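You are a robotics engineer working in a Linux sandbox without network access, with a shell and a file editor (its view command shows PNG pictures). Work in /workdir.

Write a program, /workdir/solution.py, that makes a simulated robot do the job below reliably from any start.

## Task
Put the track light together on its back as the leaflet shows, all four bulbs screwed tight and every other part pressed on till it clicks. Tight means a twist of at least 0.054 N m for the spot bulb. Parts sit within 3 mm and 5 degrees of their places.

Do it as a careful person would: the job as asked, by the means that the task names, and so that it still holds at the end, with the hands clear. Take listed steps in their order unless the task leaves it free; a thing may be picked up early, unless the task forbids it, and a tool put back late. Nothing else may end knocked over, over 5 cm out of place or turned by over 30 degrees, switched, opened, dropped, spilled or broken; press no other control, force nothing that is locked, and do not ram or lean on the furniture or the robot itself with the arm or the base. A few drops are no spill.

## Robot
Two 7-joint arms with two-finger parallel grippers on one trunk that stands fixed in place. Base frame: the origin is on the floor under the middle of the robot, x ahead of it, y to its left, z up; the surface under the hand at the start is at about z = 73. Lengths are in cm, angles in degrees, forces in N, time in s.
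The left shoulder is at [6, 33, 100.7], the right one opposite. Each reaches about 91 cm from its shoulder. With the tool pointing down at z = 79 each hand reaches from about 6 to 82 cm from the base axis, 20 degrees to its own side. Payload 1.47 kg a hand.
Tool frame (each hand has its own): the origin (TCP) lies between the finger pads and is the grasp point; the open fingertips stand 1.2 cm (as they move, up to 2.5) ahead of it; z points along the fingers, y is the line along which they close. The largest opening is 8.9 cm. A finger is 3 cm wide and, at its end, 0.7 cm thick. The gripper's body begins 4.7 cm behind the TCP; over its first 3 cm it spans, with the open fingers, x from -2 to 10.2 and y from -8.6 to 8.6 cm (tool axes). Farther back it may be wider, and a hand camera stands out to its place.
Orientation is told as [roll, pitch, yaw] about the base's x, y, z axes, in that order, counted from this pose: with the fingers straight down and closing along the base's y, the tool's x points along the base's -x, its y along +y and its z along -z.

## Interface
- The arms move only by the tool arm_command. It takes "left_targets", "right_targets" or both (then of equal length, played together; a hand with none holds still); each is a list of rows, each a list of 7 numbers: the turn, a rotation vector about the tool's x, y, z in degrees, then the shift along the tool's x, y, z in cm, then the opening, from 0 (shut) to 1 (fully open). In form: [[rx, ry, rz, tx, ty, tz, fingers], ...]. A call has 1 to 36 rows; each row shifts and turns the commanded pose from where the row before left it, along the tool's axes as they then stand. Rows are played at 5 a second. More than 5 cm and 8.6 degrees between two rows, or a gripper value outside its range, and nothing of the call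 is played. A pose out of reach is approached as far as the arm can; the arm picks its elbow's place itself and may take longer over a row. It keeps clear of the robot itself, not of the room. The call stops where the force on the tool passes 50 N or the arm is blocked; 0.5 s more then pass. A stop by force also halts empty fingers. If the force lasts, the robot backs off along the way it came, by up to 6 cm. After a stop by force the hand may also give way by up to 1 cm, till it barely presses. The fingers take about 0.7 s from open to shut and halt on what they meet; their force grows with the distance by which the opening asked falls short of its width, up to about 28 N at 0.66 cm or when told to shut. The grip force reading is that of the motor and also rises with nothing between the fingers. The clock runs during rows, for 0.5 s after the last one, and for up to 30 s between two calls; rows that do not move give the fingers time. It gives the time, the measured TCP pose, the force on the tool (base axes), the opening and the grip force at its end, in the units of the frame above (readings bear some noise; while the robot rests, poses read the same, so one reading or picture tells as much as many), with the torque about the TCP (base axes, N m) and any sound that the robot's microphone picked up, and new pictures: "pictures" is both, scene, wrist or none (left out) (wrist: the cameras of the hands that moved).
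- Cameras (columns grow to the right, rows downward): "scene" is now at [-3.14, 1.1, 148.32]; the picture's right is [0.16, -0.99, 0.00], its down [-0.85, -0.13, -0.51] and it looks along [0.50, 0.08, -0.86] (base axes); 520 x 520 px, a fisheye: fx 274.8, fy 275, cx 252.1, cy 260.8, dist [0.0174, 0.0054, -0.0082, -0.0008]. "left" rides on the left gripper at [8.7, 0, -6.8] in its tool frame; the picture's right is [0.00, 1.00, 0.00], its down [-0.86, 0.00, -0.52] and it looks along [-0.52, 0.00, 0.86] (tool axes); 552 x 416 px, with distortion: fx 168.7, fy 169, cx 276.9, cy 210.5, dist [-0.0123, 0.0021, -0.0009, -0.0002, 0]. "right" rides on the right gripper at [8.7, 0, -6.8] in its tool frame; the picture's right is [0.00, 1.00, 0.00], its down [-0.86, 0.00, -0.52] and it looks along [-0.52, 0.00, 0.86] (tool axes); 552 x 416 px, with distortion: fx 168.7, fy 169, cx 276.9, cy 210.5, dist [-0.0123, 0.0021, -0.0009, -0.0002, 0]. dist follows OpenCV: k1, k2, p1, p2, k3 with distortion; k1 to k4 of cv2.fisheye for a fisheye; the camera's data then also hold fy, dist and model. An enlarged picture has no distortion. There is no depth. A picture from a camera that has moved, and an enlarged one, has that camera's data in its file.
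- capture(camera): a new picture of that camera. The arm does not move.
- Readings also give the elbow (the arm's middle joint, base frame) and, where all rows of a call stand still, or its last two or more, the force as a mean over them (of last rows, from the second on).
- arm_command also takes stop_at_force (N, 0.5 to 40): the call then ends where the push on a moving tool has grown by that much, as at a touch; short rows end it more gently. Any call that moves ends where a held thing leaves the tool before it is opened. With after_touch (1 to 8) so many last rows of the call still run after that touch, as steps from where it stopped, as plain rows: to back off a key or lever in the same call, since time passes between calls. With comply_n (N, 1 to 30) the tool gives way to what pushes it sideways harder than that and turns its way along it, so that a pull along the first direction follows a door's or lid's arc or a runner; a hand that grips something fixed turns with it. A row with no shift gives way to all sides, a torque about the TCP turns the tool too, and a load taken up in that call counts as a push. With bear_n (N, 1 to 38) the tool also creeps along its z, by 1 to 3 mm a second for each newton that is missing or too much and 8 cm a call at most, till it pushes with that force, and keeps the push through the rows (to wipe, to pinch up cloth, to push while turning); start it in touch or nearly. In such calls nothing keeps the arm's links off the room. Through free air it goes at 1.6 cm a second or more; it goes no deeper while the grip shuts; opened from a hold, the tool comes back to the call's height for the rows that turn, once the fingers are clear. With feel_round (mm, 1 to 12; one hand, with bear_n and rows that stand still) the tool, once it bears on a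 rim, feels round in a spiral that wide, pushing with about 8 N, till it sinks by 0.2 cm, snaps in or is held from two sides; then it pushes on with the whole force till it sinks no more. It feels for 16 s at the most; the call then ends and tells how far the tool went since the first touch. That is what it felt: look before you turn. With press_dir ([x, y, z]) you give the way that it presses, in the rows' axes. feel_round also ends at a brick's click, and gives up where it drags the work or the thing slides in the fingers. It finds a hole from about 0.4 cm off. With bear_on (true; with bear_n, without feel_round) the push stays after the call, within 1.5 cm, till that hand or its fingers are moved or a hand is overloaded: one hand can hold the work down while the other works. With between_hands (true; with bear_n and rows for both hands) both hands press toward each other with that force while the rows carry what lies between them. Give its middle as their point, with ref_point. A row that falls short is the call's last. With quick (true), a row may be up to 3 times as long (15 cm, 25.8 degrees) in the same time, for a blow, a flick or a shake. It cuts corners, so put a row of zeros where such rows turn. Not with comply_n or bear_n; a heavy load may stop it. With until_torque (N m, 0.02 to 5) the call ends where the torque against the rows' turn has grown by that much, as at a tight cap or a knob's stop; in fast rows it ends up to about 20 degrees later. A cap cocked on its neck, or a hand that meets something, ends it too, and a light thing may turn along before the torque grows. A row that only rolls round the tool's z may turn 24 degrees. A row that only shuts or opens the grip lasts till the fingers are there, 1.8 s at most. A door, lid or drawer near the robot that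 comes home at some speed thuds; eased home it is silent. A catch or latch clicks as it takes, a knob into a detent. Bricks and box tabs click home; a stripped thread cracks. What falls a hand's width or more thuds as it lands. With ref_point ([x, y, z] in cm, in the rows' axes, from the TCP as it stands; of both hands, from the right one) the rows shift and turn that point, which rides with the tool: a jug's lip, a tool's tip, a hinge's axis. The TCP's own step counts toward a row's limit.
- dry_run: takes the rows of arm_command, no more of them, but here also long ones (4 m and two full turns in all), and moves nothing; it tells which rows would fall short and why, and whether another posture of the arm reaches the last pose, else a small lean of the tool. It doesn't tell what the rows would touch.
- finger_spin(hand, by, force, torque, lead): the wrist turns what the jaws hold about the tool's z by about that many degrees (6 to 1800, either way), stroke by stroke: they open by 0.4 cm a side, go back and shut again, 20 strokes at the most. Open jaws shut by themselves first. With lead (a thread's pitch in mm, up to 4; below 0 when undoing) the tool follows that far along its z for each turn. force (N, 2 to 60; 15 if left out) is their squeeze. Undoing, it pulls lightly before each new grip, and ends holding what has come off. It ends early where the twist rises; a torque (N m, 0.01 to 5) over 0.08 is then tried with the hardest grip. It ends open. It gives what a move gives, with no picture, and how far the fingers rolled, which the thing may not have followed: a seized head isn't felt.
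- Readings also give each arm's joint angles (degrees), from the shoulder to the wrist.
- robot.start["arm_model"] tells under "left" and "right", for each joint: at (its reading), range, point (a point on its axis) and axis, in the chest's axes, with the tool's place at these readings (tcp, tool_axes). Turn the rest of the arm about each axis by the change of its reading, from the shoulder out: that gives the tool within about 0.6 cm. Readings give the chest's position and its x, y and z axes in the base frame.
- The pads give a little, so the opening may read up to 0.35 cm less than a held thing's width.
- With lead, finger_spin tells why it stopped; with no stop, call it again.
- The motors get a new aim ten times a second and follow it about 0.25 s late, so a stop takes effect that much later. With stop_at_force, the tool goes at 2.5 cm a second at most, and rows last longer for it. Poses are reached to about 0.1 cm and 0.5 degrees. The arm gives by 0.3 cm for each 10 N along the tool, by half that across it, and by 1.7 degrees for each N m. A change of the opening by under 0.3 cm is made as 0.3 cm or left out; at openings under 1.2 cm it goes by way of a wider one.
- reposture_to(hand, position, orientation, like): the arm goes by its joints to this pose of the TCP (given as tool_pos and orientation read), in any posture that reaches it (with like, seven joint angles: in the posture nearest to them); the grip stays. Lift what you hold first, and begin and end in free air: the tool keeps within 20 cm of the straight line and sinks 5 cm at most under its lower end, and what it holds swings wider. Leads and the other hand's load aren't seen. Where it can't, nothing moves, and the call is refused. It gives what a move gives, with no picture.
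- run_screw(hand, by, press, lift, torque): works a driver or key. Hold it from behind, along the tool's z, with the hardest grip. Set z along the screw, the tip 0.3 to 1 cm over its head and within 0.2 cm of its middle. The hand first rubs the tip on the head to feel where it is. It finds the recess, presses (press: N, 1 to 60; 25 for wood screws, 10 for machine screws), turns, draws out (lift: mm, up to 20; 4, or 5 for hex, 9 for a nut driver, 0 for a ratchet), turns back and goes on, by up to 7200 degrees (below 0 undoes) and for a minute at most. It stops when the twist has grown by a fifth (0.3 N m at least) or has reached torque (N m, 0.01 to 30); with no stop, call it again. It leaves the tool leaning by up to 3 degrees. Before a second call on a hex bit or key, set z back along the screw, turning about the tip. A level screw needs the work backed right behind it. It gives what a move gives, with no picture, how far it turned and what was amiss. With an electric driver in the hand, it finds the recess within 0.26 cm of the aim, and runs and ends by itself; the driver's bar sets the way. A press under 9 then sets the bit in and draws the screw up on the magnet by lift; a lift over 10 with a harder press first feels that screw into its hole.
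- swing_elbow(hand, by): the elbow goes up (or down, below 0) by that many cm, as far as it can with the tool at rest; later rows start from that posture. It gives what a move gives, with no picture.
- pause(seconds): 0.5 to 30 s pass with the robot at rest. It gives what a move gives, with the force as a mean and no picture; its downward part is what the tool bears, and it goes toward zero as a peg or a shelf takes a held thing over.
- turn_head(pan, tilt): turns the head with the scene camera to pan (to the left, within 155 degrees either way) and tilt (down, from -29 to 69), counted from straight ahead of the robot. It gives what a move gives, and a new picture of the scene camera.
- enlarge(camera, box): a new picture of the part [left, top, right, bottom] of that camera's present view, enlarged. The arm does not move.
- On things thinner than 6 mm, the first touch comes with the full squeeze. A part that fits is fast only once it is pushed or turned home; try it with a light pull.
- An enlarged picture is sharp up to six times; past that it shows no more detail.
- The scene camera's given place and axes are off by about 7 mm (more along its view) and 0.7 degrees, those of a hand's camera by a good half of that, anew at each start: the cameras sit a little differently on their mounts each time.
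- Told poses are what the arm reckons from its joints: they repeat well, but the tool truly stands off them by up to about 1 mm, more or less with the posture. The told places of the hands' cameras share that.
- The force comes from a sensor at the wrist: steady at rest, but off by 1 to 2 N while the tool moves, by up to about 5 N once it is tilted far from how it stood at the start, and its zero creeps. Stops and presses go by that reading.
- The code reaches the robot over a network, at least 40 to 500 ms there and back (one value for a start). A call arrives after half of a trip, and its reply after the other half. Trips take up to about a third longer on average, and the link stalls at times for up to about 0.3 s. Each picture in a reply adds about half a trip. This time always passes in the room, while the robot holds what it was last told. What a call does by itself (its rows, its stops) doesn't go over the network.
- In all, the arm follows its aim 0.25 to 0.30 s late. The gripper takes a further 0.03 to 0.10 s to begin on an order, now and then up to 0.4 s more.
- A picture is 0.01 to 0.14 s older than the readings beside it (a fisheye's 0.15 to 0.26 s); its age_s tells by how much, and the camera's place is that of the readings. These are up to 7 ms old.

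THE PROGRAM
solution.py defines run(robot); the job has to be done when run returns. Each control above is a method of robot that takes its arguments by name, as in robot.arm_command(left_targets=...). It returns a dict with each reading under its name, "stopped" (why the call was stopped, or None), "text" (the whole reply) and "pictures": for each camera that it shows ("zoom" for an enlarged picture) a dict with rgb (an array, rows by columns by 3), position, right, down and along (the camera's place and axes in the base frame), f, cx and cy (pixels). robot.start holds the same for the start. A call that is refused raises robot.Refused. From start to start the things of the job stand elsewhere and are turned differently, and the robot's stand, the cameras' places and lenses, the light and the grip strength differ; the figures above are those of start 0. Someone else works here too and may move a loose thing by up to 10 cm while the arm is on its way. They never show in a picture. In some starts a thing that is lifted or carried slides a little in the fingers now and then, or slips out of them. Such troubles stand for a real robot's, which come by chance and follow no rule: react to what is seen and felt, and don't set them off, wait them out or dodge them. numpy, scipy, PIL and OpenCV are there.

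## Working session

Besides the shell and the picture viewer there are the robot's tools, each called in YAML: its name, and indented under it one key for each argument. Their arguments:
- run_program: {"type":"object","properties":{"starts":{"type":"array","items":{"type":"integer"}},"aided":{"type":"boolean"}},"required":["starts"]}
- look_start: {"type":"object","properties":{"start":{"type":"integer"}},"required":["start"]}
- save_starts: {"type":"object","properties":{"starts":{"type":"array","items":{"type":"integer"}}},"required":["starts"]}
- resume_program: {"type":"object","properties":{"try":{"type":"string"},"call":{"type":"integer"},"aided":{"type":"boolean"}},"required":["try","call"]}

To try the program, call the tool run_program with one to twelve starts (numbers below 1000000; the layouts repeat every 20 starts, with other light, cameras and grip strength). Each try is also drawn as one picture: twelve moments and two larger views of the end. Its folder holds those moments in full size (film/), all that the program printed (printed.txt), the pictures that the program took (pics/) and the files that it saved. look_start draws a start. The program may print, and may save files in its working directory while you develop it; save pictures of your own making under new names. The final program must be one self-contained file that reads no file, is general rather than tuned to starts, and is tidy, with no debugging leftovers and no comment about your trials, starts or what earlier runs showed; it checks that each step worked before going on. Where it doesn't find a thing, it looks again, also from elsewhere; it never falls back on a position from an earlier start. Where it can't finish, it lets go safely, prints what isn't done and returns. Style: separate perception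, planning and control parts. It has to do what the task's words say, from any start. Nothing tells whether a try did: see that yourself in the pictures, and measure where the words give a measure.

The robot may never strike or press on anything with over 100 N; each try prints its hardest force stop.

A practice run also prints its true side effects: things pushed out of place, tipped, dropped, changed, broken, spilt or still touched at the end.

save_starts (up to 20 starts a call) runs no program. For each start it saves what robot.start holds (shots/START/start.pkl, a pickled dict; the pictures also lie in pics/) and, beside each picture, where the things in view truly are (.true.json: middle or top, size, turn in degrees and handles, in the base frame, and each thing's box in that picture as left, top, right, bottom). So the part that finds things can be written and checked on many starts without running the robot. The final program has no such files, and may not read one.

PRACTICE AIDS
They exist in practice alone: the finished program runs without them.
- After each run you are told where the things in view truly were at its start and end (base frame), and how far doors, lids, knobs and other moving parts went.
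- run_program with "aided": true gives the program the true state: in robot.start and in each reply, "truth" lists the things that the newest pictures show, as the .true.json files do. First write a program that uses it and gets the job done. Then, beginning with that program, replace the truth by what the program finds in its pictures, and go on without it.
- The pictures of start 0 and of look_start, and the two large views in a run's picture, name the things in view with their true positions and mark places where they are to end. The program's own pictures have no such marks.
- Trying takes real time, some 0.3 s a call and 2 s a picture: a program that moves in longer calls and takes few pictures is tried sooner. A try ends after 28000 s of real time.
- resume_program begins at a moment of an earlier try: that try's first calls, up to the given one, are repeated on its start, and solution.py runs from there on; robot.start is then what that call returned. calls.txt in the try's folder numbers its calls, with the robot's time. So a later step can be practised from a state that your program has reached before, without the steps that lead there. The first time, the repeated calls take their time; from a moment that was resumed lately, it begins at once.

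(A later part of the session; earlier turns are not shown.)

```bash
cd /workdir; cat src/a_geometry.py src/b_catalogue.py
```

```text
"""Assembles the track light: end stops, connector, cover, adapters, holders, bulbs and shades.

The file has five parts: geometry, the catalogue of parts, perception, planning and control, and
the job that ties them together.  Lengths are in cm, angles in degrees, forces in N.  A pose is a
4 x 4 matrix in the robot's base frame unless its name says otherwise.
"""
from contextlib import suppress
from dataclasses import dataclass, field, replace
from itertools import product

import cv2
import numpy as np
from scipy.optimize import least_squares
from scipy.spatial import KDTree
from scipy.spatial.transform import Rotation

# ==================================================================================================
# Geometry
# ==================================================================================================

UP = np.array([0.0, 0.0, 1.0])


def shift(x=0.0, y=0.0, z=0.0):
    pose = np.eye(4)
    pose[:3, 3] = x, y, z
    return pose


def turn(x=0.0, y=0.0, z=0.0):
    """The rotation by this rotation vector."""
    pose = np.eye(4)
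    pose[:3, :3] = Rotation.from_rotvec([x, y, z], degrees=True).as_matrix()
    return pose


def upright(x, y, z, yaw=0.0):
    return shift(x, y, z) @ turn(z=yaw)


def inverse(pose):
    return np.linalg.inv(pose)


def carry(pose, points):
    """The points, given in the pose's frame, in its parent's frame."""
    return np.asarray(points) @ pose[:3, :3].T + pose[:3, 3]


def rotation_vector(pose):
    return Rotation.from_matrix(pose[:3, :3]).as_rotvec(degrees=True)


def yaw_of(pose):
    return np.degrees(np.arctan2(-pose[0, 1], pose[1, 1]))


def roll_pitch_yaw(pose):
    yaw = np.degrees(np.arctan2(pose[1, 0], pose[0, 0]))
    rest = turn(z=-yaw) @ pose
    return np.r_[np.degrees(np.arctan2(-rest[[1, 2], [2, 0]], rest[[1, 0], [1, 0]])), yaw]


def tilt_of(pose):
    return np.degrees(np.arccos(np.clip(pose[2, 2], -1, 1)))


def stands(pose):
    return tilt_of(pose) < 6


def wrap(angle, period=360.0):
    return (angle + period / 2) % period - period / 2


def unit(vectors):
    return vectors / np.maximum(np.linalg.norm(vectors, axis=-1, keepdims=True), 1e-9)


def gap(a, b):
    """The level distance between two poses."""
    return float(np.linalg.norm(a[:2, 3] - b[:2, 3]))


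def edge_samples(points, tangents, normal_a, normal_b):
    """Rows of 12 numbers: a point of an edge, its tangent and the normals of its two faces."""
    return np.hstack([np.broadcast_to(v, points.shape)
                      for v in (points, tangents, normal_a, normal_b)])


class Block:
    """A box that reaches from z0 to z1, bevelled round its end at z1."""

    def __init__(self, length, width, z0, z1, bevel=0.0, x=0.0, y=0.0, spacing=0.2):
        self.middle = np.array([x, y, (z0 + z1) / 2])
        self.half = np.abs([length, width, z1 - z0]) / 2
        up = np.sign(z1 - z0) * UP
        sides = np.array([[1, 0, 0], [0, 1, 0], [-1, 0, 0], [0, -1, 0]])
        self.faces = np.vstack([UP, -UP, sides, sides + up])
        self.extents = np.abs(self.faces) @ self.half - bevel * (np.arange(10) >= 6)
        rows = []

        def add(start, end, normal_a, normal_b):
            count = int(np.linalg.norm(end - start) / spacing) + 3
            rows.append(edge_samples(self.middle + np.linspace(start, end, count)[1:-1],
                                     unit(end - start), normal_a, normal_b))

        foot, shoulder = -self.half[2] * up, (self.half[2] - bevel) * up
        for out in sides:
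            along = np.cross(UP, out)
            left, right = (out - along) * self.half, (out + along) * self.half
            slope = unit(out + up) if bevel else up
            add(left + foot, right + foot, -up, out)
            add(right + foot, right + shoulder, out, along)
            add(left + shoulder, right + shoulder, out, slope)
            if bevel:
                add(left - foot - bevel * (out - along), right - foot - bevel * (out + along),
                    slope, up)
        self.edges = np.vstack(rows)

    def stops(self, points, rays):
        """Which of the rays from the points run into the solid."""
        room = self.extents - 0.01 - (points - self.middle) @ self.faces.T
        rate = rays @ self.faces.T
        crossing = room / np.where(np.abs(rate) < 1e-9, 1e-9, rate)
        enter = np.where(rate < -1e-9, crossing, 0).max(axis=1)
        return np.maximum(enter, 0) < np.where(rate >= -1e-9, crossing, np.inf).min(axis=1)

    def flanks(self, eye):
        return np.zeros((0, 6))


class Lathe:
    """A round body; its (radius, z) profile runs from the bottom outward, up and inward again.

    `seams` are the (radius, z) where its colour changes, with the radius below 0 on the inside.
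    """
    GRAIN = 0.01

    def __init__(self, profile, seams=(), spacing=0.2):
        self.profile = np.array(profile, float)
        self.spacing = spacing
        steps = np.roll(self.profile, -1, axis=0) - self.profile
        self.normals = unit(np.c_[steps[:, 1], -steps[:, 0]])
        rows = []
        for (radius, z), before, after in zip(self.profile, np.roll(self.normals, 1, axis=0),
                                              self.normals):
            if radius > 0 and before[0] * after[1] - before[1] * after[0] > 0.2:
                out, tangent = self.ring(radius, spacing)
                rows.append(edge_samples(radius * out + z * UP, tangent,
                                         before[0] * out + before[1] * UP,
                                         after[0] * out + after[1] * UP))
        for radius, z in seams:
            out, tangent = self.ring(abs(radius), spacing)
            rows.append(edge_samples(abs(radius) * out + z * UP, tangent, np.sign(radius) * out,
                                     0 * UP))
        self.edges = np.vstack(rows)
        cells = np.round(self.profile / self.GRAIN).astype(np.int32) + 2
        section = np.zeros(cells.max(axis=0)[::-1] + 3, np.uint8)
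        cv2.fillPoly(section, [cells], 1)
        section[:, :2] = section[:, 2:3]
        self.section = cv2.erode(section, np.ones((3, 3), np.uint8)).astype(bool)

    @staticmethod
    def ring(radius, spacing):
        """The outward and the tangent directions at even steps round a circle."""
        angles = np.linspace(0, 2 * np.pi, max(12, int(2 * np.pi * radius / spacing)), False)
        out = np.c_[np.cos(angles), np.sin(angles), 0 * angles]
        return out, np.cross(UP, out)

    def stops(self, points, rays):
        """Which of the rays from the points run into the solid."""
        radius, height = self.profile.max(axis=0)
        nearest = ((height / 2 * UP - points) * rays).sum(axis=1, keepdims=True)
        size = np.hypot(radius, height / 2)
        steps = np.linspace(np.maximum(nearest - size, 0.08), np.maximum(nearest + size, 0.1), 32)
        x, y, z = np.moveaxis(points + steps * rays, -1, 0)
        rows, columns = self.section.shape
        row = np.clip(z / self.GRAIN + 2.5, 0, rows - 1).astype(int)
        column = np.clip(np.hypot(x, y) / self.GRAIN + 2.5, 0, columns - 1).astype(int)
        return self.section[row, column].any(axis=0)

    def flanks(self, eye):
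        """Points and tangents of the lines along which the sides turn away from the eye."""
        rows = [np.zeros((0, 6))]
        distance, bearing = np.hypot(eye[0], eye[1]), np.arctan2(eye[1], eye[0])
        for a, b, normal in zip(self.profile, self.profile[1:], self.normals):
            length = np.linalg.norm(b - a)
            if normal[0] < 0.3 or length < 0.5:
                continue
            cosine = (a[0] - normal[1] / normal[0] * (eye[2] - a[1])) / max(distance, 1e-6)
            if abs(cosine) < 0.95:
                line = np.linspace(a, b, int(length / self.spacing) + 2)[1:-1]
                for angle in bearing + np.array([-1, 1]) * np.arccos(cosine):
                    lift = np.array([[np.cos(angle), np.sin(angle), 0], UP])
                    rows.append(np.c_[line @ lift, np.tile(unit(b - a) @ lift, (len(line), 1))])
        return np.vstack(rows)


class Shape:
    """Solids and flat round marks (x, y, z, radius), with the origin under their middle."""
    CREASE_WEIGHT = 0.2

    def __init__(self, solids, marks=()):
        self.solids = solids
        rows = [solid.edges for solid in solids]
        for x, y, z, radius in marks:   # their short normal leaves them out of glancing views
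            out, tangent = Lathe.ring(radius, 0.15)
            rows.append(edge_samples(radius * out + [x, y, z], tangent, UP / 20, 0 * UP))
        self.edges = np.vstack(rows)

    def hides(self, points, eye):
        """Which of the points the shape hides from the eye."""
        rays = unit(eye - points)
        return np.any([solid.stops(points, rays) for solid in self.solids], axis=0)

    def outline(self, eye, wanted=None):
        """Points, tangents and weights of the edges seen from the eye; creases count for less."""
        sight = unit(eye - self.edges[:, :3])
        front_a = (self.edges[:, 6:9] * sight).sum(axis=1) > 0.02
        front_b = (self.edges[:, 9:] * sight).sum(axis=1) > 0.02
        weights = np.where(front_a & front_b, self.CREASE_WEIGHT, 1.0)
        flanks = np.vstack([solid.flanks(eye) for solid in self.solids])
        rows = np.vstack([np.c_[self.edges[:, :6], weights][front_a | front_b],
                          np.c_[flanks, np.ones(len(flanks))]])
        if wanted:
            rows = rows[wanted(rows[:, :3])]
        rows = rows[~self.hides(rows[:, :3], eye)]
        return rows[:, :3], rows[:, 3:6], rows[:, 6]


# ==================================================================================================
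# Catalogue: the parts' shapes, and where on the track they belong
# ==================================================================================================

@dataclass(frozen=True, eq=False)
class Kind:
    """A sort of part.  Its frame lies under its middle as it stands, with x along the track."""
    name: str
    shape: Shape
    size: tuple                 # length, width and height
    face: float                 # height of the face by which it is known from above
    period: float               # turn after which it looks the same; 0 if any does
    tips: float = 0.0           # height of the fingertips when it is held
    foot: tuple = ()            # length, width and height by which a second hand can hold it
    places: tuple = ()          # its places along the track
    rise: float = 0.0           # height of its foot over the track's, once home
    entry: float = 0.0          # how far above home it meets the part that takes it
    catch: float = 0.92         # it is in once it is less than this above home
    push: float = 25.0          # force with which it is put on while held
    press_span: float = 1.4     # opening with which the fingertips press on its face

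    @property
    def round(self):
        return self.period < 180

    @property
    def middle(self):
        return self.size[2] / 2 * UP

    @property
    def radius(self):
        return self.size[1] / 2 if self.round else np.hypot(*self.size[:2]) / 2


def track_shape():
    solids = [Block(60.9, 1.8, 0.8, 1.4), Block(11.4, 11.4, 0, 0.8, 0.15, spacing=0.3)]
    for side in (-1, 1):
        solids += [Block(61, 0.95, 0.8, 2.8, 0.15, y=side * 1.275, spacing=0.3),
                   Block(2, 6, 0, 0.8, 0.15, x=side * 25.85)]
        solids += [Block(end - start, 1.6, 1.4, 2.8, 0.15, x=side * (start + end) / 2, spacing=0.15)
                   for start, end in ((1.5, 10), (14, 20.5), (24.5, 27.9), (29.5, 30.5))]
    return Shape(solids)


LAMP_PLACES = (-22.5, 22.5, -12.0, 12.0)

TRACK = Kind("track", track_shape(), (61, 3.5, 2.8), 2.8, 180)
STOP = Kind(
    "end stop", Shape([Block(2.6, 3.5, 1.4, 2.8, 0.2), Block(1.54, 1.54, 1.5, 0, 0.2)]),
    (2.6, 3.5, 2.8), 2.8, 180,
    tips=1.55, foot=(1.54, 1.54, 1.15), places=(-28.7, 28.7), rise=1.4, entry=1.4)
CONNECTOR = Kind(
    "power connector", Shape([Block(4.4, 3.2, 1.4, 2.7, 0.2), Block(2.94, 1.54, 1.5, 0, 0.2)],
                             [(x, 0, 2.75, 0.3) for x in (-1.2, 0, 1.2)]),
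    (4.4, 3.2, 2.75), 2.72, 180,
    tips=1.5, foot=(2.94, 1.54, 1.15), places=(0.0,), rise=1.4, entry=1.4)
COVER = Kind(
    "cover", Shape([Block(8.5, 5.6, 3.8, 4.2, 0.3)]
                   + [Block(8.5, 1.0, 0, 3.85, y=y) for y in (-2.3, 2.3)]),
    (8.5, 5.6, 4.2), 4.0, 180,
    tips=2.2, foot=(8.5, 5.6, 1.8), places=(0.0,), rise=0.8, entry=3.3)
ADAPTER = Kind(
    "adapter", Shape([Block(5.6, 3.2, 1.4, 3.4, 0.2), Block(3.94, 1.54, 1.5, 0, 0.2),
                      Lathe([(0, 3.3), (0.6, 3.3), (0.6, 6), (1, 6), (1, 6.6), (0.5, 6.6),
                             (0.5, 7.8), (0.34, 8), (0, 8)], spacing=0.12)]),
    (5.6, 3.2, 8.0), 3.3, 180,
    tips=1.7, foot=(3.94, 1.54, 1.2), places=LAMP_PLACES, rise=1.4, entry=1.4, press_span=2.3)
HOLDER = Kind(
    "holder", Shape([Lathe([(0, 0), (2, 0), (2.8, 1.17), (2.8, 3.8), (2.3, 3.8), (2.3, 4.8),
                            (1.54, 4.8), (1.34, 4.6), (1.34, 2.4), (0, 2.4)])]),
    (5.6, 5.6, 4.8), 4.8, 0,
    tips=1.8, foot=(5.6, 5.6, 2.3), places=LAMP_PLACES, rise=8.0, entry=1.4, press_span=3.0)
BULB = Kind(
    "bulb", Shape([Lathe([(0, 0), (0.5, 0), (1.28, 0.6), (1.28, 2.97), (2.3, 5.3), (2.3, 6.97),
                          (2.05, 7.1), (0, 7.1)], [(1.29, 2.25), (1.29, 2.97)])],
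                  [(0, 0, 7.1, 0.41)] + [(1.06 * np.cos(a), 1.06 * np.sin(a), 7.1, 0.41)
                                         for a in np.radians(range(0, 360, 60))]),
    (4.6, 4.6, 7.1), 7.1, 60,
    tips=5.2, foot=(2.6, 2.6, 2.3), places=LAMP_PLACES, rise=10.15, entry=2.65, catch=1.0, push=4)
SHADE = Kind(
    "shade", Shape([Lathe([(2.5, 0), (2.9, 0), (2.9, 5.7), (2.8, 5.8), (2.5, 5.8)],
                          [(2.9, 5.38), (-2.5, 1.4)])]),
    (5.8, 5.8, 5.8), 5.8, 0,
    tips=3.2, foot=(5.8, 5.8, 2.7), places=LAMP_PLACES, rise=11.8, entry=5.45, push=8,
    press_span=4.6)

LEAFLET_ORDER = (STOP, CONNECTOR, COVER, ADAPTER, HOLDER, BULB, SHADE)
GOES_ON = {STOP: TRACK, CONNECTOR: TRACK, COVER: CONNECTOR, ADAPTER: TRACK,
           HOLDER: ADAPTER, BULB: HOLDER, SHADE: BULB}
```

```bash
cd /workdir; cat src/c_view.py src/d_detect.py
```

```text
# ==================================================================================================
# Perception
# ==================================================================================================

GOOD_MATCH = 0.65       # share of an outline that leaves no doubt
NEAR_MATCH = 0.5        # share below which a fit from close by is rejected
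FAR_MATCH = 0.35        # and one from afar
FAINT_MATCH = 0.27      # share that is worth a closer look
TILE = 7.0              # side of a square within which a part looks about the same


def told_place(picture):
    pose = shift(*picture["position"])
    pose[:3, :3] = Rotation.from_matrix(
        np.c_[picture["right"], picture["down"], picture["along"]]).as_matrix()
    return pose


def project(lens, camera, points):
    """The pixels of the points, for a picture's lens at the camera pose."""
    local = carry(inverse(camera), points)
    x, y = np.moveaxis(np.clip(local[..., :2] / np.maximum(local[..., 2:], 1e-3), -3, 3), -1, 0)
    k1, k2, p1, p2, k3 = lens.get("dist", np.zeros(5))
    r = x * x + y * y
    radial = 1 + r * (k1 + r * (k2 + r * k3))
    u = x * radial + 2 * p1 * x * y + p2 * (r + 2 * x * x)
    v = y * radial + 2 * p2 * x * y + p1 * (r + 2 * y * y)
    return np.stack([lens["cx"] + lens["f"] * u, lens["cy"] + lens.get("fy", lens["f"]) * v], -1)


def sample(image, pixels):
    return cv2.remap(image, pixels.astype(np.float32), None, cv2.INTER_LINEAR,
                     borderMode=cv2.BORDER_REPLICATE)


def slopes_of(image):
    """The image's slopes along its columns' and its rows' numbers."""
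    return [cv2.Sobel(image, -1, *order, scale=1 / 8) for order in ((1, 0), (0, 1))]


class View:
    """A hand camera's picture.

    `mount` is how the camera truly sits against its told place.  `blockers` are pairs of a shape
    and its pose that may hide what is looked for.
    """

    def __init__(self, picture, mount, blockers=()):
        self.picture = picture
        self.told = told_place(picture)
        self.pose = self.told @ mount
        self.blockers = list(blockers)
        self.image = cv2.GaussianBlur(picture["rgb"].astype(np.float32), (0, 0), 0.7)
        self.slopes = slopes_of(self.image)
        self.unexplained = np.ones(self.image.shape[:2], np.float32)

    def explain(self, shape, pose):
        """Leaves a known thing out of the search for others."""
        for solid in shape.solids:
            hull = cv2.convexHull(self.project(carry(pose, solid.edges[:, :3])).astype(np.int32))
            cv2.fillConvexPoly(self.unexplained, hull, 0)
            cv2.polylines(self.unexplained, [hull], True, 0, 7)

    def project(self, points):
        return project(self.picture, self.pose, points)

    def frames(self, pixels):
        rows, columns = self.image.shape[:2]
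        return ((pixels >= 3) & (pixels < [columns - 3, rows - 3])).all(axis=-1)

    def sees(self, points):
        seen = self.frames(self.project(points))
        for shape, pose in self.blockers:
            back = inverse(pose)
            seen[seen] = ~shape.hides(carry(back, points[seen]), carry(back, self.pose[:3, 3]))
        return seen

    def outline(self, shape, pose):
        eye = carry(inverse(pose), self.pose[:3, 3])
        return shape.outline(eye, lambda points: self.sees(carry(pose, points)))

    def nearest_edges(self, points, tangents, reach):
        """Looks across each modelled edge, by `reach` cm, for the edge in the picture.

        Gives the offsets in cm, how clear each find is (0 to 1), the direction in which each
        offset is counted, and the pixels to a cm.
        """
        pixels = self.project(points)
        change = np.stack([self.project(points + 0.01 * axis) - pixels for axis in np.eye(3)], -1)
        along = unit(np.einsum("nij,nj->ni", change, tangents))
        across = along[:, ::-1] * [1, -1]
        gain = np.einsum("ni,nij->nj", across, change) / 0.01
        scale = np.maximum(np.linalg.norm(gain, axis=1), 1e-3)
        span = np.maximum(reach * scale, 1.5)
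        steps = np.linspace(-1, 1, 2 * int(np.clip(1.5 * np.median(span), 4, 30)) + 1)
        probes = pixels[:, None] + (span[:, None] * steps)[..., None] * across[:, None]
        slope = np.stack([sum(sample(s, probes + k * along[:, None]) for k in (-1.5, 0, 1.5))
                          for s in self.slopes], -1) / 3
        strength = np.linalg.norm(np.einsum("nsci,ni->nsc", slope, across), axis=-1)
        aslant = np.linalg.norm(np.einsum("nsci,ni->nsc", slope, along), axis=-1)
        before, middle, after = strength[:, :-2], strength[:, 1:-1], strength[:, 2:]
        peaks = (middle > before) & (middle >= after) & (aslant[:, 1:-1] < 0.45 * middle)
        clear = peaks * middle ** 2 / (middle ** 2 + 4.0 ** 2)
        best = np.argmax(clear * middle ** 0.25 * np.exp(-2 * steps[1:-1] ** 2), axis=1)
        pick = np.arange(len(points)), best
        bend = np.minimum(before[pick] - 2 * middle[pick] + after[pick], -1e-6)
        between = np.clip((before[pick] - after[pick]) / (2 * bend), -0.5, 0.5)
        offsets = (steps[1:-1][best] + between * (steps[1] - steps[0])) * span / scale
        return offsets, clear[pick], gain / scale[:, None], scale


@dataclass
class Fit:
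    pose: np.ndarray
    match: float        # the share of the outline that is found in the pictures


def fit_shape(shape, guess, views, slack, pivot=(0, 0, 0), start=np.zeros(6), reach=0.3):
    """Moves the shape from the guess till its outline lies on the edges in the views.

    Moves are six numbers: shifts along and turns about the shape's axes through the pivot.  `slack`
    is the size of move to expect, `start` the move from which the search sets out.
    """
    def moved(move):
        return guess @ shift(*pivot) @ shift(*move[:3]) @ turn(*move[3:]) @ inverse(shift(*pivot))

    stiffness = np.maximum(slack, 1e-4) ** -2.0
    move, match = np.array(start, float), 0.0
    for reach in np.r_[np.geomspace(reach, 0.07, 4), 0.07]:
        pose, found = moved(move), []
        for view in views:
            points, tangents, weight = view.outline(shape, pose)
            if len(points):
                offset, clear, way, scale = view.nearest_edges(
                    carry(pose, points), tangents @ pose[:3, :3].T, reach)
                way = way @ pose[:3, :3]
                found.append(np.c_[way, np.radians(np.cross(points - pivot, way)),
                                   offset, weight, clear, 1 / scale])
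        if sum(map(len, found)) < 20:
            return Fit(guess, 0.0)
        found = np.vstack(found)
        rows, (offsets, weights, clear, pixel) = found[:, :6], found[:, 6:].T
        step = np.zeros(6)
        for _ in range(6):
            misses = (offsets - rows @ step) / np.maximum(0.35 * reach, 0.7 * pixel)
            trust = weights * clear / (1 + misses ** 2) ** 2 / 0.08 ** 2
            step = np.linalg.solve(rows.T * trust @ rows + np.diag(stiffness),
                                   rows.T * trust @ offsets - move * stiffness)
        move += step
        misses = (offsets - rows @ step) / np.maximum(0.025, 0.7 * pixel)
        match = (weights * clear) @ np.exp(-misses ** 2 / 2) / weights.sum()
    return Fit(moved(move), float(match - 0.003 * stiffness @ move ** 2))


def discounted(fit, shape, views):
    """The fit, counted only for the share of the outline that is in sight in one of the views."""
    shares = []
    for view in views:
        points, _, weights = shape.outline(carry(inverse(fit.pose), view.pose[:3, 3]))
        shares.append(weights @ view.sees(carry(fit.pose, points)) / max(weights.sum(), 1))
    return Fit(fit.pose, fit.match * max(shares))


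def confirms(fit, guess):
    """Whether a close fit is to be trusted; a faint one is, where it agrees with the guess."""
    agrees = np.linalg.norm(fit.pose[:3, 3] - guess[:3, 3]) < 0.2
    return fit.match > (FAR_MATCH if agrees else NEAR_MATCH)


def best_of(fits):
    return max(fits, key=lambda fit: fit.match)


def first_good(fits, enough=GOOD_MATCH):
    """The first fit that matches well enough, or else the best."""
    best = None
    for fit in fits:
        if best is None or fit.match > best.match:
            best = fit
        if best.match > enough:
            break
    return best


class Plane:
    """The views laid flat onto a level plane, where the edges that lie at its height coincide."""

    def __init__(self, views, z, middle, half, grain):
        self.z, self.grain = z, grain
        self.xs, self.ys = (np.arange(m - h, m + h, grain) for m, h in zip(middle, half))
        grid = np.stack(np.meshgrid(self.xs, self.ys, [z], indexing="ij"), -1)[:, :, 0]
        total, count = 0, 0
        for view in views:
            pixels = view.project(grid)
            dy, dx = slopes_of(sample(view.image, pixels))
            xx, xy, yy = ((a * b).sum(axis=-1) for a, b in ((dx, dx), (dx, dy), (dy, dy)))
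            seen = view.frames(pixels) * sample(view.unexplained, pixels)
            total += np.array([xx - yy, 2 * xy]) * seen / (xx + yy + 5.0 ** 2)
            count += seen
        self.directions = (total / np.maximum(count, 1)).astype(np.float32)

    def cast(self, eye, points):
        """Where the eye sees the points on the plane."""
        return eye + (points - eye) * (self.z - eye[2]) / (points[:, 2:] - eye[2])

    def agreement(self, points, tangents, weights=1.0):
        """How well a drawing's lines lie on the edges, with its middle at each cell."""
        cells = np.round(points[:, :2] / self.grain).astype(int)
        half = np.abs(cells).max(axis=0)
        angles = 2 * np.arctan2(tangents[:, 1], tangents[:, 0])
        shares = weights / np.broadcast_to(weights, angles.shape).sum()
        score = 0
        for channel, wave in zip(self.directions, (np.cos, np.sin)):
            kernel = np.zeros(2 * half + 1, np.float32)
            np.add.at(kernel, tuple((cells + half).T), -wave(angles) * shares)
            score += cv2.filter2D(channel, -1, kernel, borderType=cv2.BORDER_CONSTANT)
        return score

    def best_places(self, points, tangents, yaws, count, apart):
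        """The best (x, y, yaw) for a drawing: a few rivals in each of `count` regions."""
        best = np.full(self.directions.shape[1:], -1, np.float32)
        best_yaw = np.zeros_like(best)
        for yaw in yaws:
            score = self.agreement(carry(turn(z=yaw), points), carry(turn(z=yaw), tangents))
            best_yaw[score > best] = yaw
            best = np.maximum(best, score)
        x, y = np.meshgrid(self.xs, self.ys, indexing="ij")
        regions = []
        for _ in range(count):
            cell = np.unravel_index(np.argmax(best), best.shape)
            distance = np.hypot(x - x[cell], y - y[cell])
            near, rivals = np.where(distance < apart, best, -1), []
            for _ in range(4):
                cell = np.unravel_index(np.argmax(near), near.shape)
                rivals.append((x[cell], y[cell], best_yaw[cell]))
                near[np.hypot(x - x[cell], y - y[cell]) < max(0.55, 2 * self.grain)] = -1
            regions.append(rivals)
            best[distance < apart] = -1
        return regions


def find_upright(kind, views, z, middle, half, count=1, z_slack=0.15):
    """The likeliest upright parts of the kind with their foot at about z in an area, best first."""
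    grain = 0.3 if kind is TRACK else np.clip(max(half) / 80, 0.06, 0.14)
    points, tangents, _ = kind.shape.outline(300 * UP, lambda p: abs(p[:, 2] - kind.face) < 0.3)
    level = np.abs(tangents[:, 2]) < 0.1
    stride, border = (0.8, 0) if kind is TRACK else (0.4, kind.radius)
    yaws = np.arange(0, max(kind.period, 1), np.degrees(stride / kind.radius))
    plane = Plane(views, z + kind.face, middle, np.add(half, border), grain)
    slack = [0.4, 0.4, z_slack, 0, 0, 5 if kind.period else 0]

    def fit_at(x, y, yaw):
        fit = fit_shape(kind.shape, upright(x, y, z, yaw), views, slack, reach=3 * grain)
        return fit if kind is TRACK else discounted(fit, kind.shape, views)

    regions = plane.best_places(points[level], tangents[level], yaws, count,
                                max(kind.size[1] / 2, 2))
    return sorted((first_good(fit_at(*rival) for rival in rivals) for rivals in regions),
                  key=lambda fit: -fit.match)


def resting_poses(kind):
    """The ways in which a part may lie on the plane z = 0, each as a list of its turns about z."""
    tilts = [(turn(), max(kind.period, 1)), (turn(y=180), 1 if kind.round else 180)]
    for tilt in 25, 55, 80, 90, 108:
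        tilts += [(turn(y=tilt), 360)] + [(turn(x=tilt), 360)] * (not kind.round)
    for tilt, period in tilts:
        pose = tilt @ shift(*-kind.middle)
        pose[2, 3] -= carry(pose, kind.shape.edges[:, :3])[:, 2].min()
        yield [turn(z=yaw) @ pose for yaw in np.arange(0, period, np.degrees(0.9 / max(kind.size)))]


def guesses_near(kind, views, point):
    """Pairs of a score and a pose for a part that stands or lies within a tile round the point."""
    half = np.full(2, TILE / 2 + np.linalg.norm(kind.size) / 2 + 1)
    for poses in resting_poses(kind):
        z = point[2] + carry(poses[0], kind.middle)[2]
        planes = [Plane([view], z, point, half, 0.2) for view in views]
        x, y = np.meshgrid(planes[0].xs, planes[0].ys, indexing="ij")
        within = np.maximum(abs(x - point[0]), abs(y - point[1])) < TILE / 2 + 0.2
        guesses = []
        for pose in poses:
            placed, score = shift(*point) @ pose, 0
            for view, plane in zip(views, planes):
                eye = view.pose[:3, 3]
                points, tangents, weights = kind.shape.outline(carry(inverse(placed), eye))
                start, end = (plane.cast(eye, carry(placed, points + step * tangents))
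                              for step in (0, 0.01))
                score += plane.agreement(start - point, end - start, weights)[within]
            best = np.argmax(score)
            guesses.append((score[best], shift(x[within][best], y[within][best], point[2]) @ pose))
        yield from sorted(guesses, key=lambda guess: -guess[0])[:3]


def find_anyhow(kind, views, point, tiles, hunches):
    """Fits of a part that stands or lies in any way, on tiles x tiles round a point; best first."""
    steps = TILE * (np.arange(tiles) - (tiles - 1) / 2)
    guesses = [guess for x, y in product(steps, steps)
               for guess in guesses_near(kind, views, point + [x, y, 0])]
    poses = hunches + [pose for _, pose in sorted(guesses, key=lambda guess: -guess[0])[:30]]
    fits = [discounted(refine_freely(kind, pose, *views), kind.shape, views) for pose in poses]
    return sorted(fits, key=lambda fit: -fit.match)


def refine_freely(kind, guess, *views):
    """Fits a part that may be a few millimetres and degrees off in every way."""
    slack = [0.4, 0.4, 0.4, 8, 8, 8 if kind.period else 0]
    rolls = (0, 20, 40) if kind is BULB else (0,)
    return best_of(
        fit_shape(kind.shape, guess @ turn(z=roll), views, slack, kind.middle, reach=reach)
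        for roll, reach in product(rolls, (0.25, 0.6)))


def refine_standing(kind, guess, view, pivot=None, tilt=0.0, z_slack=0.15):
    """Fits a part that is known to within a few millimetres, or failing that a centimetre."""
    pivot = kind.face * UP if pivot is None else pivot
    yaw = 0.5 if kind is TRACK else 4 if kind.period else 0

    def fits(spread, starts):
        return [fit_shape(kind.shape, guess, [view], [spread, spread, z_slack, tilt, tilt, yaw],
                          pivot, (x, y, 0, 0, 0, 0)) for x, y in starts]

    fit = best_of(fits(0.3, [(0, 0)] + list(product((-0.15, 0.15), repeat=2))))
    if fit.match < GOOD_MATCH:
        fit = best_of([fit] + fits(1.0, product(np.linspace(-0.9, 0.9, 5), repeat=2)))
    return fit


def find_again(kind, guess, view):
    """Fits a loose part where it was seen before; one that stands may be a little way off."""
    if not stands(guess):
        return refine_freely(kind, guess, view)
    found = find_upright(kind, [view], guess[2, 3], guess[:2, 3], (2, 2))[0]
    return best_of([found] + [refine_standing(kind, pose, view) for pose in (guess, found.pose)])


def refine_track(guess, views):
    """Fits the track near where it lay, though parts on it may hide most of its top."""
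    return best_of(fit_shape(TRACK.shape, guess, views, [1, 1, 0.15, 0, 0, 5],
                             start=(0, y, 0, 0, 0, yaw), reach=0.9)
                   for y, yaw in product((0, -1.2, 1.2), (0, -3, 3)))


def find_in_depth(kind, view, z, middle, half):
    """The likeliest upright part in an area, where its height is known to a few cm only."""
    guess = find_upright(kind, [view], z, middle, half, z_slack=1.2)[0].pose
    ray = carry(guess, kind.face * UP) - view.pose[:3, 3]
    fits = [fit_shape(kind.shape, shift(*share * ray) @ guess, [view], [1, 1, 1, 0, 0, 5],
                      kind.face * UP) for share in np.linspace(-0.16, 0.16, 9)]
    return discounted(best_of(fits), kind.shape, [view])


def refine_held(kind, guess, view):
    """Fits a part between the pads, where it can only slide and pitch."""
    pivot, yaw = (kind.tips + 1) * UP, 10 if kind is BULB else 1 if kind.period else 0
    fit = best_of(fit_shape(kind.shape, guess, [view], [0.07, 0.15, 0.4, 0.7, 1.5, yaw], pivot,
                            (0, 0, z, 0, 0, 0), 0.2) for z in (0.2, 0, -0.2, -0.4))
    if fit.match < GOOD_MATCH:
        fit = best_of([fit] + [
            fit_shape(kind.shape, guess, [view], [1.0, 0.2, 1.5, 1.5, 12, yaw], pivot,
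                      (x, 0, z, 0, pitch, 0), 0.4)
            for x, z, pitch in product((-0.5, 0, 0.5), (0, -0.5, -1.0, -1.5), (-12, 0, 12))])
    return fit


def solve_mount(sightings):
    """How a camera truly sits, from one fixed point as seen from several told places.

    Each sighting is the told place and the point in the camera's frame.  Gives the mount, the
    point's place and the largest miss, of which only a sixth counts along a line of sight.
    """
    def mount_of(values):
        return shift(*values[:3]) @ turn(*values[3:6])

    def misses(values):
        across, along = [], []
        for told, seen in sightings:
            miss = carry(inverse(told @ mount_of(values)), values[6:]) - seen
            along.append(miss @ unit(seen))
            across.append(miss - along[-1] * unit(seen))
        return np.array(across), np.array(along)

    def residuals(values):
        across, along = misses(values)
        return np.r_[across.ravel() / 0.015, along / 0.1, values[:6] / 0.7]

    values = least_squares(residuals, np.r_[np.zeros(6), carry(*sightings[0])]).x
    across, along = misses(values)
    return mount_of(values), values[6:], max(np.abs(across).max(), np.abs(along).max() / 6)
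```

```bash
cd /workdir; cat src/e_planning.py
```

```text
# ==================================================================================================
# Planning
# ==================================================================================================

TABLE = 73.0                                # the table's height, roughly
DOWN = np.diag([-1.0, 1.0, -1.0, 1.0])      # the tool's axes with the fingers straight down
FULL_OPENING = 8.89
PALM = 4.7                                  # from the TCP back to the gripper's body
PLAY = 1.6                                  # by how much the open fingers are wider than a part
MEETING = np.array([46.0, 0.0, 103.0])      # where one hand passes a part to the other
LEANING = 12.0                              # the tilt that the wrist alone can take out of a part
HEAD, FOOT = 1, -1                          # the two ends of a part


def tips_ahead(opening):
    """How far the fingertips stand ahead of the TCP; they swing out as the fingers shut."""
    return np.sqrt(5.5 ** 2 - (3.55 - (FULL_OPENING - opening) / 2) ** 2) - 3.0


def gripper_shape(opening):
    tips = tips_ahead(opening)
    return Shape([Block(4.2, 12, -9, -PALM, spacing=9)]
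                 + [Block(3, 1.4, -PALM, tips, y=side * (opening / 2 + 0.72), spacing=9)
                    for side in (-1, 1)])


def pointing_down(x, y, z, yaw):
    return upright(x, y, z, yaw) @ DOWN


def at_height(pose, z):
    return shift(z=z - pose[2, 3]) @ pose


def reach_left(side, point):
    """By how many cm the arm on that side (1 left, -1 right) could reach past a point below it."""
    flange = point + 24.7 * UP - [6, 33 * side, 100.7]
    to_other_arm = 20 + side * point[1]
    return min(64.8 - np.hypot(flange[2], np.linalg.norm(flange[:2]) - 7.6), to_other_arm)


@dataclass(eq=False)
class Part:
    kind: Kind
    pose: np.ndarray
    place: float = None         # where along the track it is fast, once it is

    @property
    def middle(self):
        return carry(self.pose, self.kind.middle)

    @property
    def points(self):
        return carry(self.pose, self.kind.shape.edges[:, :3])

    @property
    def top(self):
        return self.points[:, 2].max()

    @property
    def bottom(self):
        return self.points[:, 2].min()

    def way_to(self, pose):
        """The level distance by which its middle would move if it lay at that pose."""
        return float(np.linalg.norm((carry(pose, self.kind.middle) - self.middle)[:2]))

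    def distance(self, points):
        """How far the points lie outside of its footprint."""
        local = carry(turn(z=-yaw_of(self.pose)), points - self.middle)[..., :2]
        if self.kind.round or not stands(self.pose):
            radius = self.kind.radius if stands(self.pose) else 0.55 * max(self.kind.size)
            return np.linalg.norm(local, axis=-1) - radius
        out = np.abs(local) - np.array(self.kind.size[:2]) / 2
        return np.linalg.norm(np.maximum(out, 0), axis=-1) + np.minimum(out.max(axis=-1), 0)


@dataclass
class Scene:
    """What is known of the work."""
    mat: float                  # the height of what the work lies on
    track: Part = None
    parts: list = field(default_factory=list)
    laid_out: list = field(default_factory=list)    # all things as first seen, stands and all

    def things(self, but=None):
        return [thing for thing in [self.track] + self.parts if thing not in (None, but)]

    def loose(self, kind):
        return [part for part in self.parts if part.kind is kind and part.place is None]

    def fitted(self, kind, place):
        if kind is TRACK:
            return self.track
        return next((p for p in self.parts if p.kind is kind and p.place == place), None)

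    def open_places(self, kind):
        return [place for place in kind.places if not self.fitted(kind, place)]

    def missing(self, kind):
        return len(kind.places) - sum(part.kind is kind for part in self.parts)

    def extent(self, border):
        """The lowest and highest (x, y) of the things as they were laid out, widened."""
        middles = np.array([thing.middle[:2] for thing in self.laid_out])
        return middles.min(axis=0) - border, middles.max(axis=0) + border

    def taken(self, part, room):
        """Whether something else is known to come that near to the part's middle."""
        return any(thing.distance(part.middle) < room and thing.top > part.middle[2] - 0.5
                   for thing in self.things(part))

    def covers(self, point, border):
        low, high = self.extent(border)
        return all(low < point[:2]) and all(point[:2] < high)

    def plausible(self, part):
        """Whether a part can be there: near the work, and not inside the mat or another thing."""
        sunk = self.covers(part.middle, 2) and part.bottom < self.mat - 0.5
        return self.covers(part.middle, 18) and not sunk and not self.taken(part, -0.3)

    def blockers(self, point, but=None):
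        return [(thing.kind.shape, thing.pose) for thing in self.things(but)
                if thing.distance(point) < 8]

    def move_track(self, pose):
        """Takes the track to lie at the pose, with all that is fast on it."""
        old = self.track.pose
        turned = wrap(yaw_of(pose) - yaw_of(old), 180)
        change = upright(*pose[:3, 3], yaw_of(old) + turned) @ inverse(old)
        for thing in [self.track] + [part for part in self.parts if part.place is not None]:
            thing.pose = change @ thing.pose

    def home(self, kind, place):
        """The pose of a part that is home at the place, going by the part that takes it."""
        base = self.fitted(GOES_ON[kind], place)
        x, y, z = carry(base.pose, [place if base is self.track else 0, 0, 0])
        return upright(x, y, z + kind.rise - base.kind.rise, yaw_of(self.track.pose))

    def fallen(self, part):
        """The pose of a part that has dropped straight down, if it has stayed on its foot."""
        homes = [self.home(part.kind, place) for place in self.open_places(part.kind)]
        z = max([self.mat] + [home[2, 3] + 0.5 for home in homes if gap(home, part.pose) < 0.5])
        return upright(*part.middle[:2], z, yaw_of(part.pose))

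    def travel_height(self, start, end, below, but=None):
        """The TCP's height for going from start to end, with fingers or load `below` under it."""
        line = np.linspace(start[:3, 3], end[:3, 3], 40)
        height = self.mat + 4.5 + below
        for thing in self.things(but):
            may_be_shifted = thing.place is None and thing is not self.track
            distance = thing.distance(line).min() - 10 * may_be_shifted
            if distance < 6:
                height = max(height, thing.top + 1.5 + below)
            elif distance < 13:
                height = max(height, thing.top + 1.5 - PALM)
        return height


# Grips

@dataclass
class Grip:
    tool: np.ndarray
    width: float        # of what comes between the pads
    opening: float      # with which the fingers get there


def working_yaws(side, yaw):
    """The tool yaws that close the same way and suit the wrist; camera toward the middle first."""
    off = wrap(side * yaw - 90, 180)
    return [side * (90 + extra) for extra in (off, off + 180) if -65 <= extra <= 150]


def room_for(scene, part, grip):
    """How far the open gripper stays from all other things."""
    outside, tips = grip.opening / 2 + 0.9, tips_ahead(grip.opening)
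    fingers = [(x, side * (outside + flare), tips - up)
               for x, side in product((-1.5, 0, 1.5), (-1, 1))
               for up, flare in ((0, -0.8), (0, 0), (2, 0.6), (4, 1.8))]
    body = [*product((-2, 2), (-7, -3, 3, 7), [-PALM]), *product((6, 10), (-3, 3), [-PALM])]
    points = carry(grip.tool, fingers + body)
    return min((np.maximum(thing.distance(points), points[:, 2] - thing.top).min()
                for thing in scene.things(part) if thing.distance(part.middle) < 14), default=14)


def roomiest(scene, part, choices):
    """Of pairs of a tool pose and a width, the first grip with room enough, or else the best."""
    best, most = None, -np.inf
    for play, (tool, width) in product((PLAY, 1.1, 0.7), choices):
        grip = Grip(tool, width, min(width + play, FULL_OPENING))
        room = room_for(scene, part, grip)
        if room > most:
            best, most = grip, room
        if most > 0.3:
            break
    return best


def plan_grip(scene, side, part):
    """The grip with which a standing part is taken to be put on."""
    kind, (x, y, z), width = part.kind, part.pose[:3, 3], part.kind.size[1]
    along = yaw_of(scene.track.pose if kind.round else part.pose)
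    turns = (0, -20, 20, -40, 40, -60, 60, 90) if kind.round else (0,)
    z += kind.tips + tips_ahead(width)
    return roomiest(scene, part, [(pointing_down(x, y, z, yaw), width) for extra in turns
                                  for yaw in working_yaws(side, along + side * extra)])


def end_limit(kind, end):
    """The height on a part that fingers at that end keep to, so that two hands can hold it."""
    return kind.foot[2] if end == FOOT else max(kind.tips, kind.foot[2] + 0.4)


def end_width(kind, end, across):
    """The width of a part's end in that direction of its frame."""
    return (kind.foot if end == FOOT else kind.size)[int(abs(across[1]) > abs(across[0]))]


def upper_end(part):
    return HEAD if tilt_of(part.pose) < 105 else FOOT


def plan_pick(scene, side, part, backs=(0, 1.2, 2.4)):
    """A grip from above on a part that lies in any way.

    It is on the upper end, or where there is no room for that, `backs` cm toward the other.
    """
    kind, end, axes = part.kind, upper_end(part), part.pose[:3, :3]
    outward = end * axes[:, 2]
    lean = np.degrees(np.arccos(np.clip(outward[2], -1, 1)))
    if not kind.round:
        level = min(np.abs(axes[2, :2])) + 0.15
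        closings = [axis for axis in axes.T[1::-1] if abs(axis[2]) < level]
        closings = closings[:1] if (kind, end) == (COVER, FOOT) else closings   # its ends are open
    elif lean > LEANING:
        closings = [np.cross(UP, outward)]
    else:
        closings = [turn(z=yaw)[:3, 0] for yaw in range(0, 180, 30)]
    choices = []
    for back, across in product(backs if lean > LEANING else (0,), closings):
        aside = unit(np.cross(across, UP))
        aside *= np.sign(aside @ outward) or 1
        # The fingers' inner corner goes as deep as gives the pads the most to hold.
        deeper = np.cos(np.radians(lean)) * aside - np.sin(np.radians(lean)) * UP
        corner = (carry(part.pose, end_limit(kind, end) * UP)
                  + np.interp(lean, (0, 50, 90), (-1.5, 0.4, 0.8)) * deeper)
        x, y, z = corner + (1.5 - back) * aside
        width = end_width(kind, HEAD if back else end, across @ axes)
        z = max(z, part.bottom + 0.35) + tips_ahead(width)
        choices += [(pointing_down(x, y, z, yaw), width)
                    for yaw in working_yaws(side, np.degrees(np.arctan2(-across[0], across[1])))]
    return roomiest(scene, part, choices)


def squeezed(part, tool):
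    """The part's pose in the tool's frame once the pads have centred and squared it."""
    held = inverse(tool) @ part.pose
    across = unit(held[1, :3] * [1, 1, 0])
    across = held[:3, :3] @ (across if part.kind.round else unit(np.round(across)))
    x, _, z = middle = carry(held, part.kind.middle)
    return shift(x, 0, z) @ turn(*np.degrees(np.cross(across, [0, 1, 0]))) @ shift(*-middle) @ held


def overhang(kind, held):
    """How far a held part reaches ahead of the TCP."""
    return carry(held, kind.shape.edges[:, :3])[:, 2].max()


def plan_setting(side, kind, held, home):
    """The tool pose that brings a held part to its home, with the wrist in a good position."""
    turned = yaw_of(DOWN @ held)        # of the part against the tool
    yaw = working_yaws(side, yaw_of(home) - (0 if kind.round else turned))[0]
    return upright(*home[:3, 3], yaw + turned) @ inverse(held)


# Passing a part from hand to hand

def plan_passes(part, tool):
    """The ends by which the hands take over a picked part in turn, till one has it by its head."""
    end = upper_end(part)
    tips = carry(inverse(part.pose) @ tool, [(x, 0, tips_ahead(4)) for x in (-1.5, 1.5)])
    other_end_is_free = min(end * (tips[:, 2] - end_limit(part.kind, end))) > -0.7
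    if tilt_of(part.pose) < LEANING or not other_end_is_free:
        return ()
    return (FOOT, HEAD) if end == HEAD else (HEAD,)


def plan_offer(side, kind, held, end):
    """The tool pose that holds out that end of a part, level and toward the other arm."""
    tools = []
    for sign in 1, -1:
        tools.append(shift(*MEETING))
        tools[-1][:3, :3] = Rotation.align_vectors(
            [(0, -side, 0), (sign, 0, 0)], [end * held[:3, 2], (0, 1, 0)])[0].as_matrix()
    tool = min(tools, key=lambda tool: tool[2, 2] + 0.2 * tool[2, 0])
    return tool @ shift(*-carry(held, kind.foot[2] * UP))


def plan_taking_over(part, giver, end):
    """The grip on that end of a part that is held out; the camera points away from the giver."""
    kind, axes = part.kind, part.pose[:3, :3]
    across = unit(giver[:3, 1] @ axes * [1, 1, 0])
    if not kind.round:
        across = np.round(across) if end == FOOT else np.array([0, 1, 0])
    width = end_width(kind, end, across)
    yaw = np.degrees(np.arctan2(-across[0], across[1]))
    z = end_limit(kind, end) + end * tips_ahead(width)
    # The cover's ends are open, so there the fingers go for its lower leg.
    y = -2.3 * np.sign(axes[2, 1]) if kind is COVER and across[0] else 0
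    tools = [part.pose @ upright(0, y, z, yaw + extra) @ (DOWN if end == HEAD else np.eye(4))
             for extra in (0, 180)]
    tool = max(tools, key=lambda tool: tool[0, 0] - tool[2, 0])
    return Grip(tool, width, min(width + PLAY, FULL_OPENING))


# Setting a part down

def plan_putting_down(side, kind, held, spot):
    """The tool pose that brings a held part to rest on the spot, on its foot if it is held so."""
    if tilt_of(DOWN @ held) < LEANING:
        return plan_setting(side, kind, held, spot)
    tool = pointing_down(*spot[:3, 3], working_yaws(side, yaw_of(spot))[0])
    return tool @ shift(*-carry(held, kind.middle)[:2], -overhang(kind, held))


def plan_putting_aside(scene, side, part, held):
    """The tool pose that sets a held part down where there is room to take it up again.

    That is within the other arm's reach too, if this one gets to no place for it.
    """
    scene = replace(scene, parts=[other for other in scene.parts if other is not part])
    kind, width = part.kind, end_width(part.kind, HEAD, held[1, :3])
    card_stands = [thing for thing in scene.laid_out if thing.kind in (ADAPTER, BULB)]
    clutter = KDTree(np.vstack([thing.points[:, :2] for thing in scene.things() + card_stands]))
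    sides = [side] if nearest_place(scene, side, kind) is not None else [1, -1]
    spots = sorted((spot for spot in product(*map(np.arange, *scene.extent(0)), [scene.mat])
                    if all(reach_left(arm, spot + 10 * UP) > 2 for arm in sides)),
                   key=lambda spot: -clutter.query(spot[:2])[0])

    def room(tool):
        there = Part(kind, tool @ held)
        again = (plan_grip(scene, side, there) if tilt_of(there.pose) < LEANING
                 else plan_pick(scene, side, there, backs=(0,)))
        return min(clutter.query(there.points[:, :2])[0].min(), room_for(scene, there, again),
                   room_for(scene, there, Grip(tool, width, width + PLAY)))

    along = yaw_of(scene.track.pose)
    return max((plan_putting_down(side, kind, held, upright(*spot, along + extra))
                for spot, extra in product(spots[:100], (0, 90))), key=room)


# What to do next, and where to look

def spare_reach(side, kind, pose):
    return reach_left(side, pose[:3, 3] + (kind.tips + 6) * UP)


def plan_next(scene, kind, last_side):
    """The (side, part, place) to do next: outer places first, short ways, few changes of arm."""
    options = []
    for side, part in product((1, -1), scene.loose(kind)):
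        if not stands(part.pose) or room_for(scene, part, plan_grip(scene, side, part)) < -0.1:
            continue
        for place in scene.open_places(kind):
            home = scene.home(kind, place)
            spare = min(spare_reach(side, kind, pose) for pose in (part.pose, home))
            way = gap(part.pose, home)
            cost = (way - 2 * abs(place) - 0.5 * side * home[1, 3] - min(spare, 8)
                    + 60 * (side != last_side) + 100 * (side * home[1, 3] < -6)
                    - 300 * (way < 1))          # one that sits there already comes first
            if spare > 0:
                options.append((cost, side, part, place))
    return min(options, key=lambda option: option[0])[1:] if options else None


def nearest_place(scene, side, kind):
    """The open place that an arm reaches most easily, if it reaches one."""
    spares = {place: spare_reach(side, kind, scene.home(kind, place))
              for place in scene.open_places(kind)}
    return max(spares, key=spares.get) if max(spares.values()) > 0 else None


def plan_place(scene, side, kind, held):
    """A place that a part can be taken to as it is held, if there is one."""
    square = tilt_of(DOWN @ held) < LEANING and (kind.round or abs(held[1, 1]) > 0.9)
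    return nearest_place(scene, side, kind) if square else None


def side_for(point, last_side):
    """The arm that is to work at the point."""
    if last_side * point[1] > -6 and reach_left(last_side, point + 8 * UP) > 0:
        return last_side
    return 1 if point[1] > 0 else -1


def parking_pose(side, farther=0):
    return pointing_down(43, (30 + farther) * side, 105, 90 * side)


def survey_poses(side, attempt):
    """Tool poses that see one arm's half of the work; each attempt looks from elsewhere."""
    x, z = ((57, 102), (50, 104), (62, 100))[attempt]
    return [pointing_down(x, y * side, z, 90 * side) for y in (18 - 3 * attempt, 36 - 2 * attempt)]


def stereo_poses(side, point, height):
    """Two tool poses, side by side and within reach, whose camera looks down on the point."""
    point = point + [0, 4 * side, height]
    while reach_left(side, point + [5, 0, 0]) < 0.5 and point[0] > 40:
        point = point + [-1, 0.3 * side, 0]
    return [pointing_down(*point + [x, 0, 0], 90 * side) for x in (-5, 5)]


def search_spots(scene, near):
    """The middles of squares to look through: round a point first, then all over the work."""
    low, high = scene.extent(-2)
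    xs, ys = (np.linspace(a, b, int((b - a) / (3 * TILE)) + 2) for a, b in zip(low, high))
    spots = sorted(product(xs, ys), key=lambda spot: np.linalg.norm(spot - near[:2]))
    return [np.array([*spot, z]) for spot, z in product([near[:2]] + spots, (scene.mat, TABLE))
            if z > TABLE or not scene.covers(np.array(spot), -1.5 * TILE)]


def calibration_offsets(side):
    """Tool poses, counted from a point, that see it from far and near, turned about each axis."""
    return [pointing_down(0, 0, 0, side * (90 + yaw)) @ turn(roll, pitch) @ inverse(shift(*seen_at))
            for yaw, roll, pitch, seen_at in ((0, 0, 0, (3, 0, 19)), (0, 0, 0, (7, 0, 8)),
                                              (0, 20, 0, (2, 0, 10)), (70, 0, 0, (2, 0, 8)),
                                              (0, -20, 0, (2, 0, 10)), (-50, 0, 0, (2, 0, 8)),
                                              (0, 0, 20, (2, 0, 10)), (0, 0, -20, (2, 0, 10)))]
```

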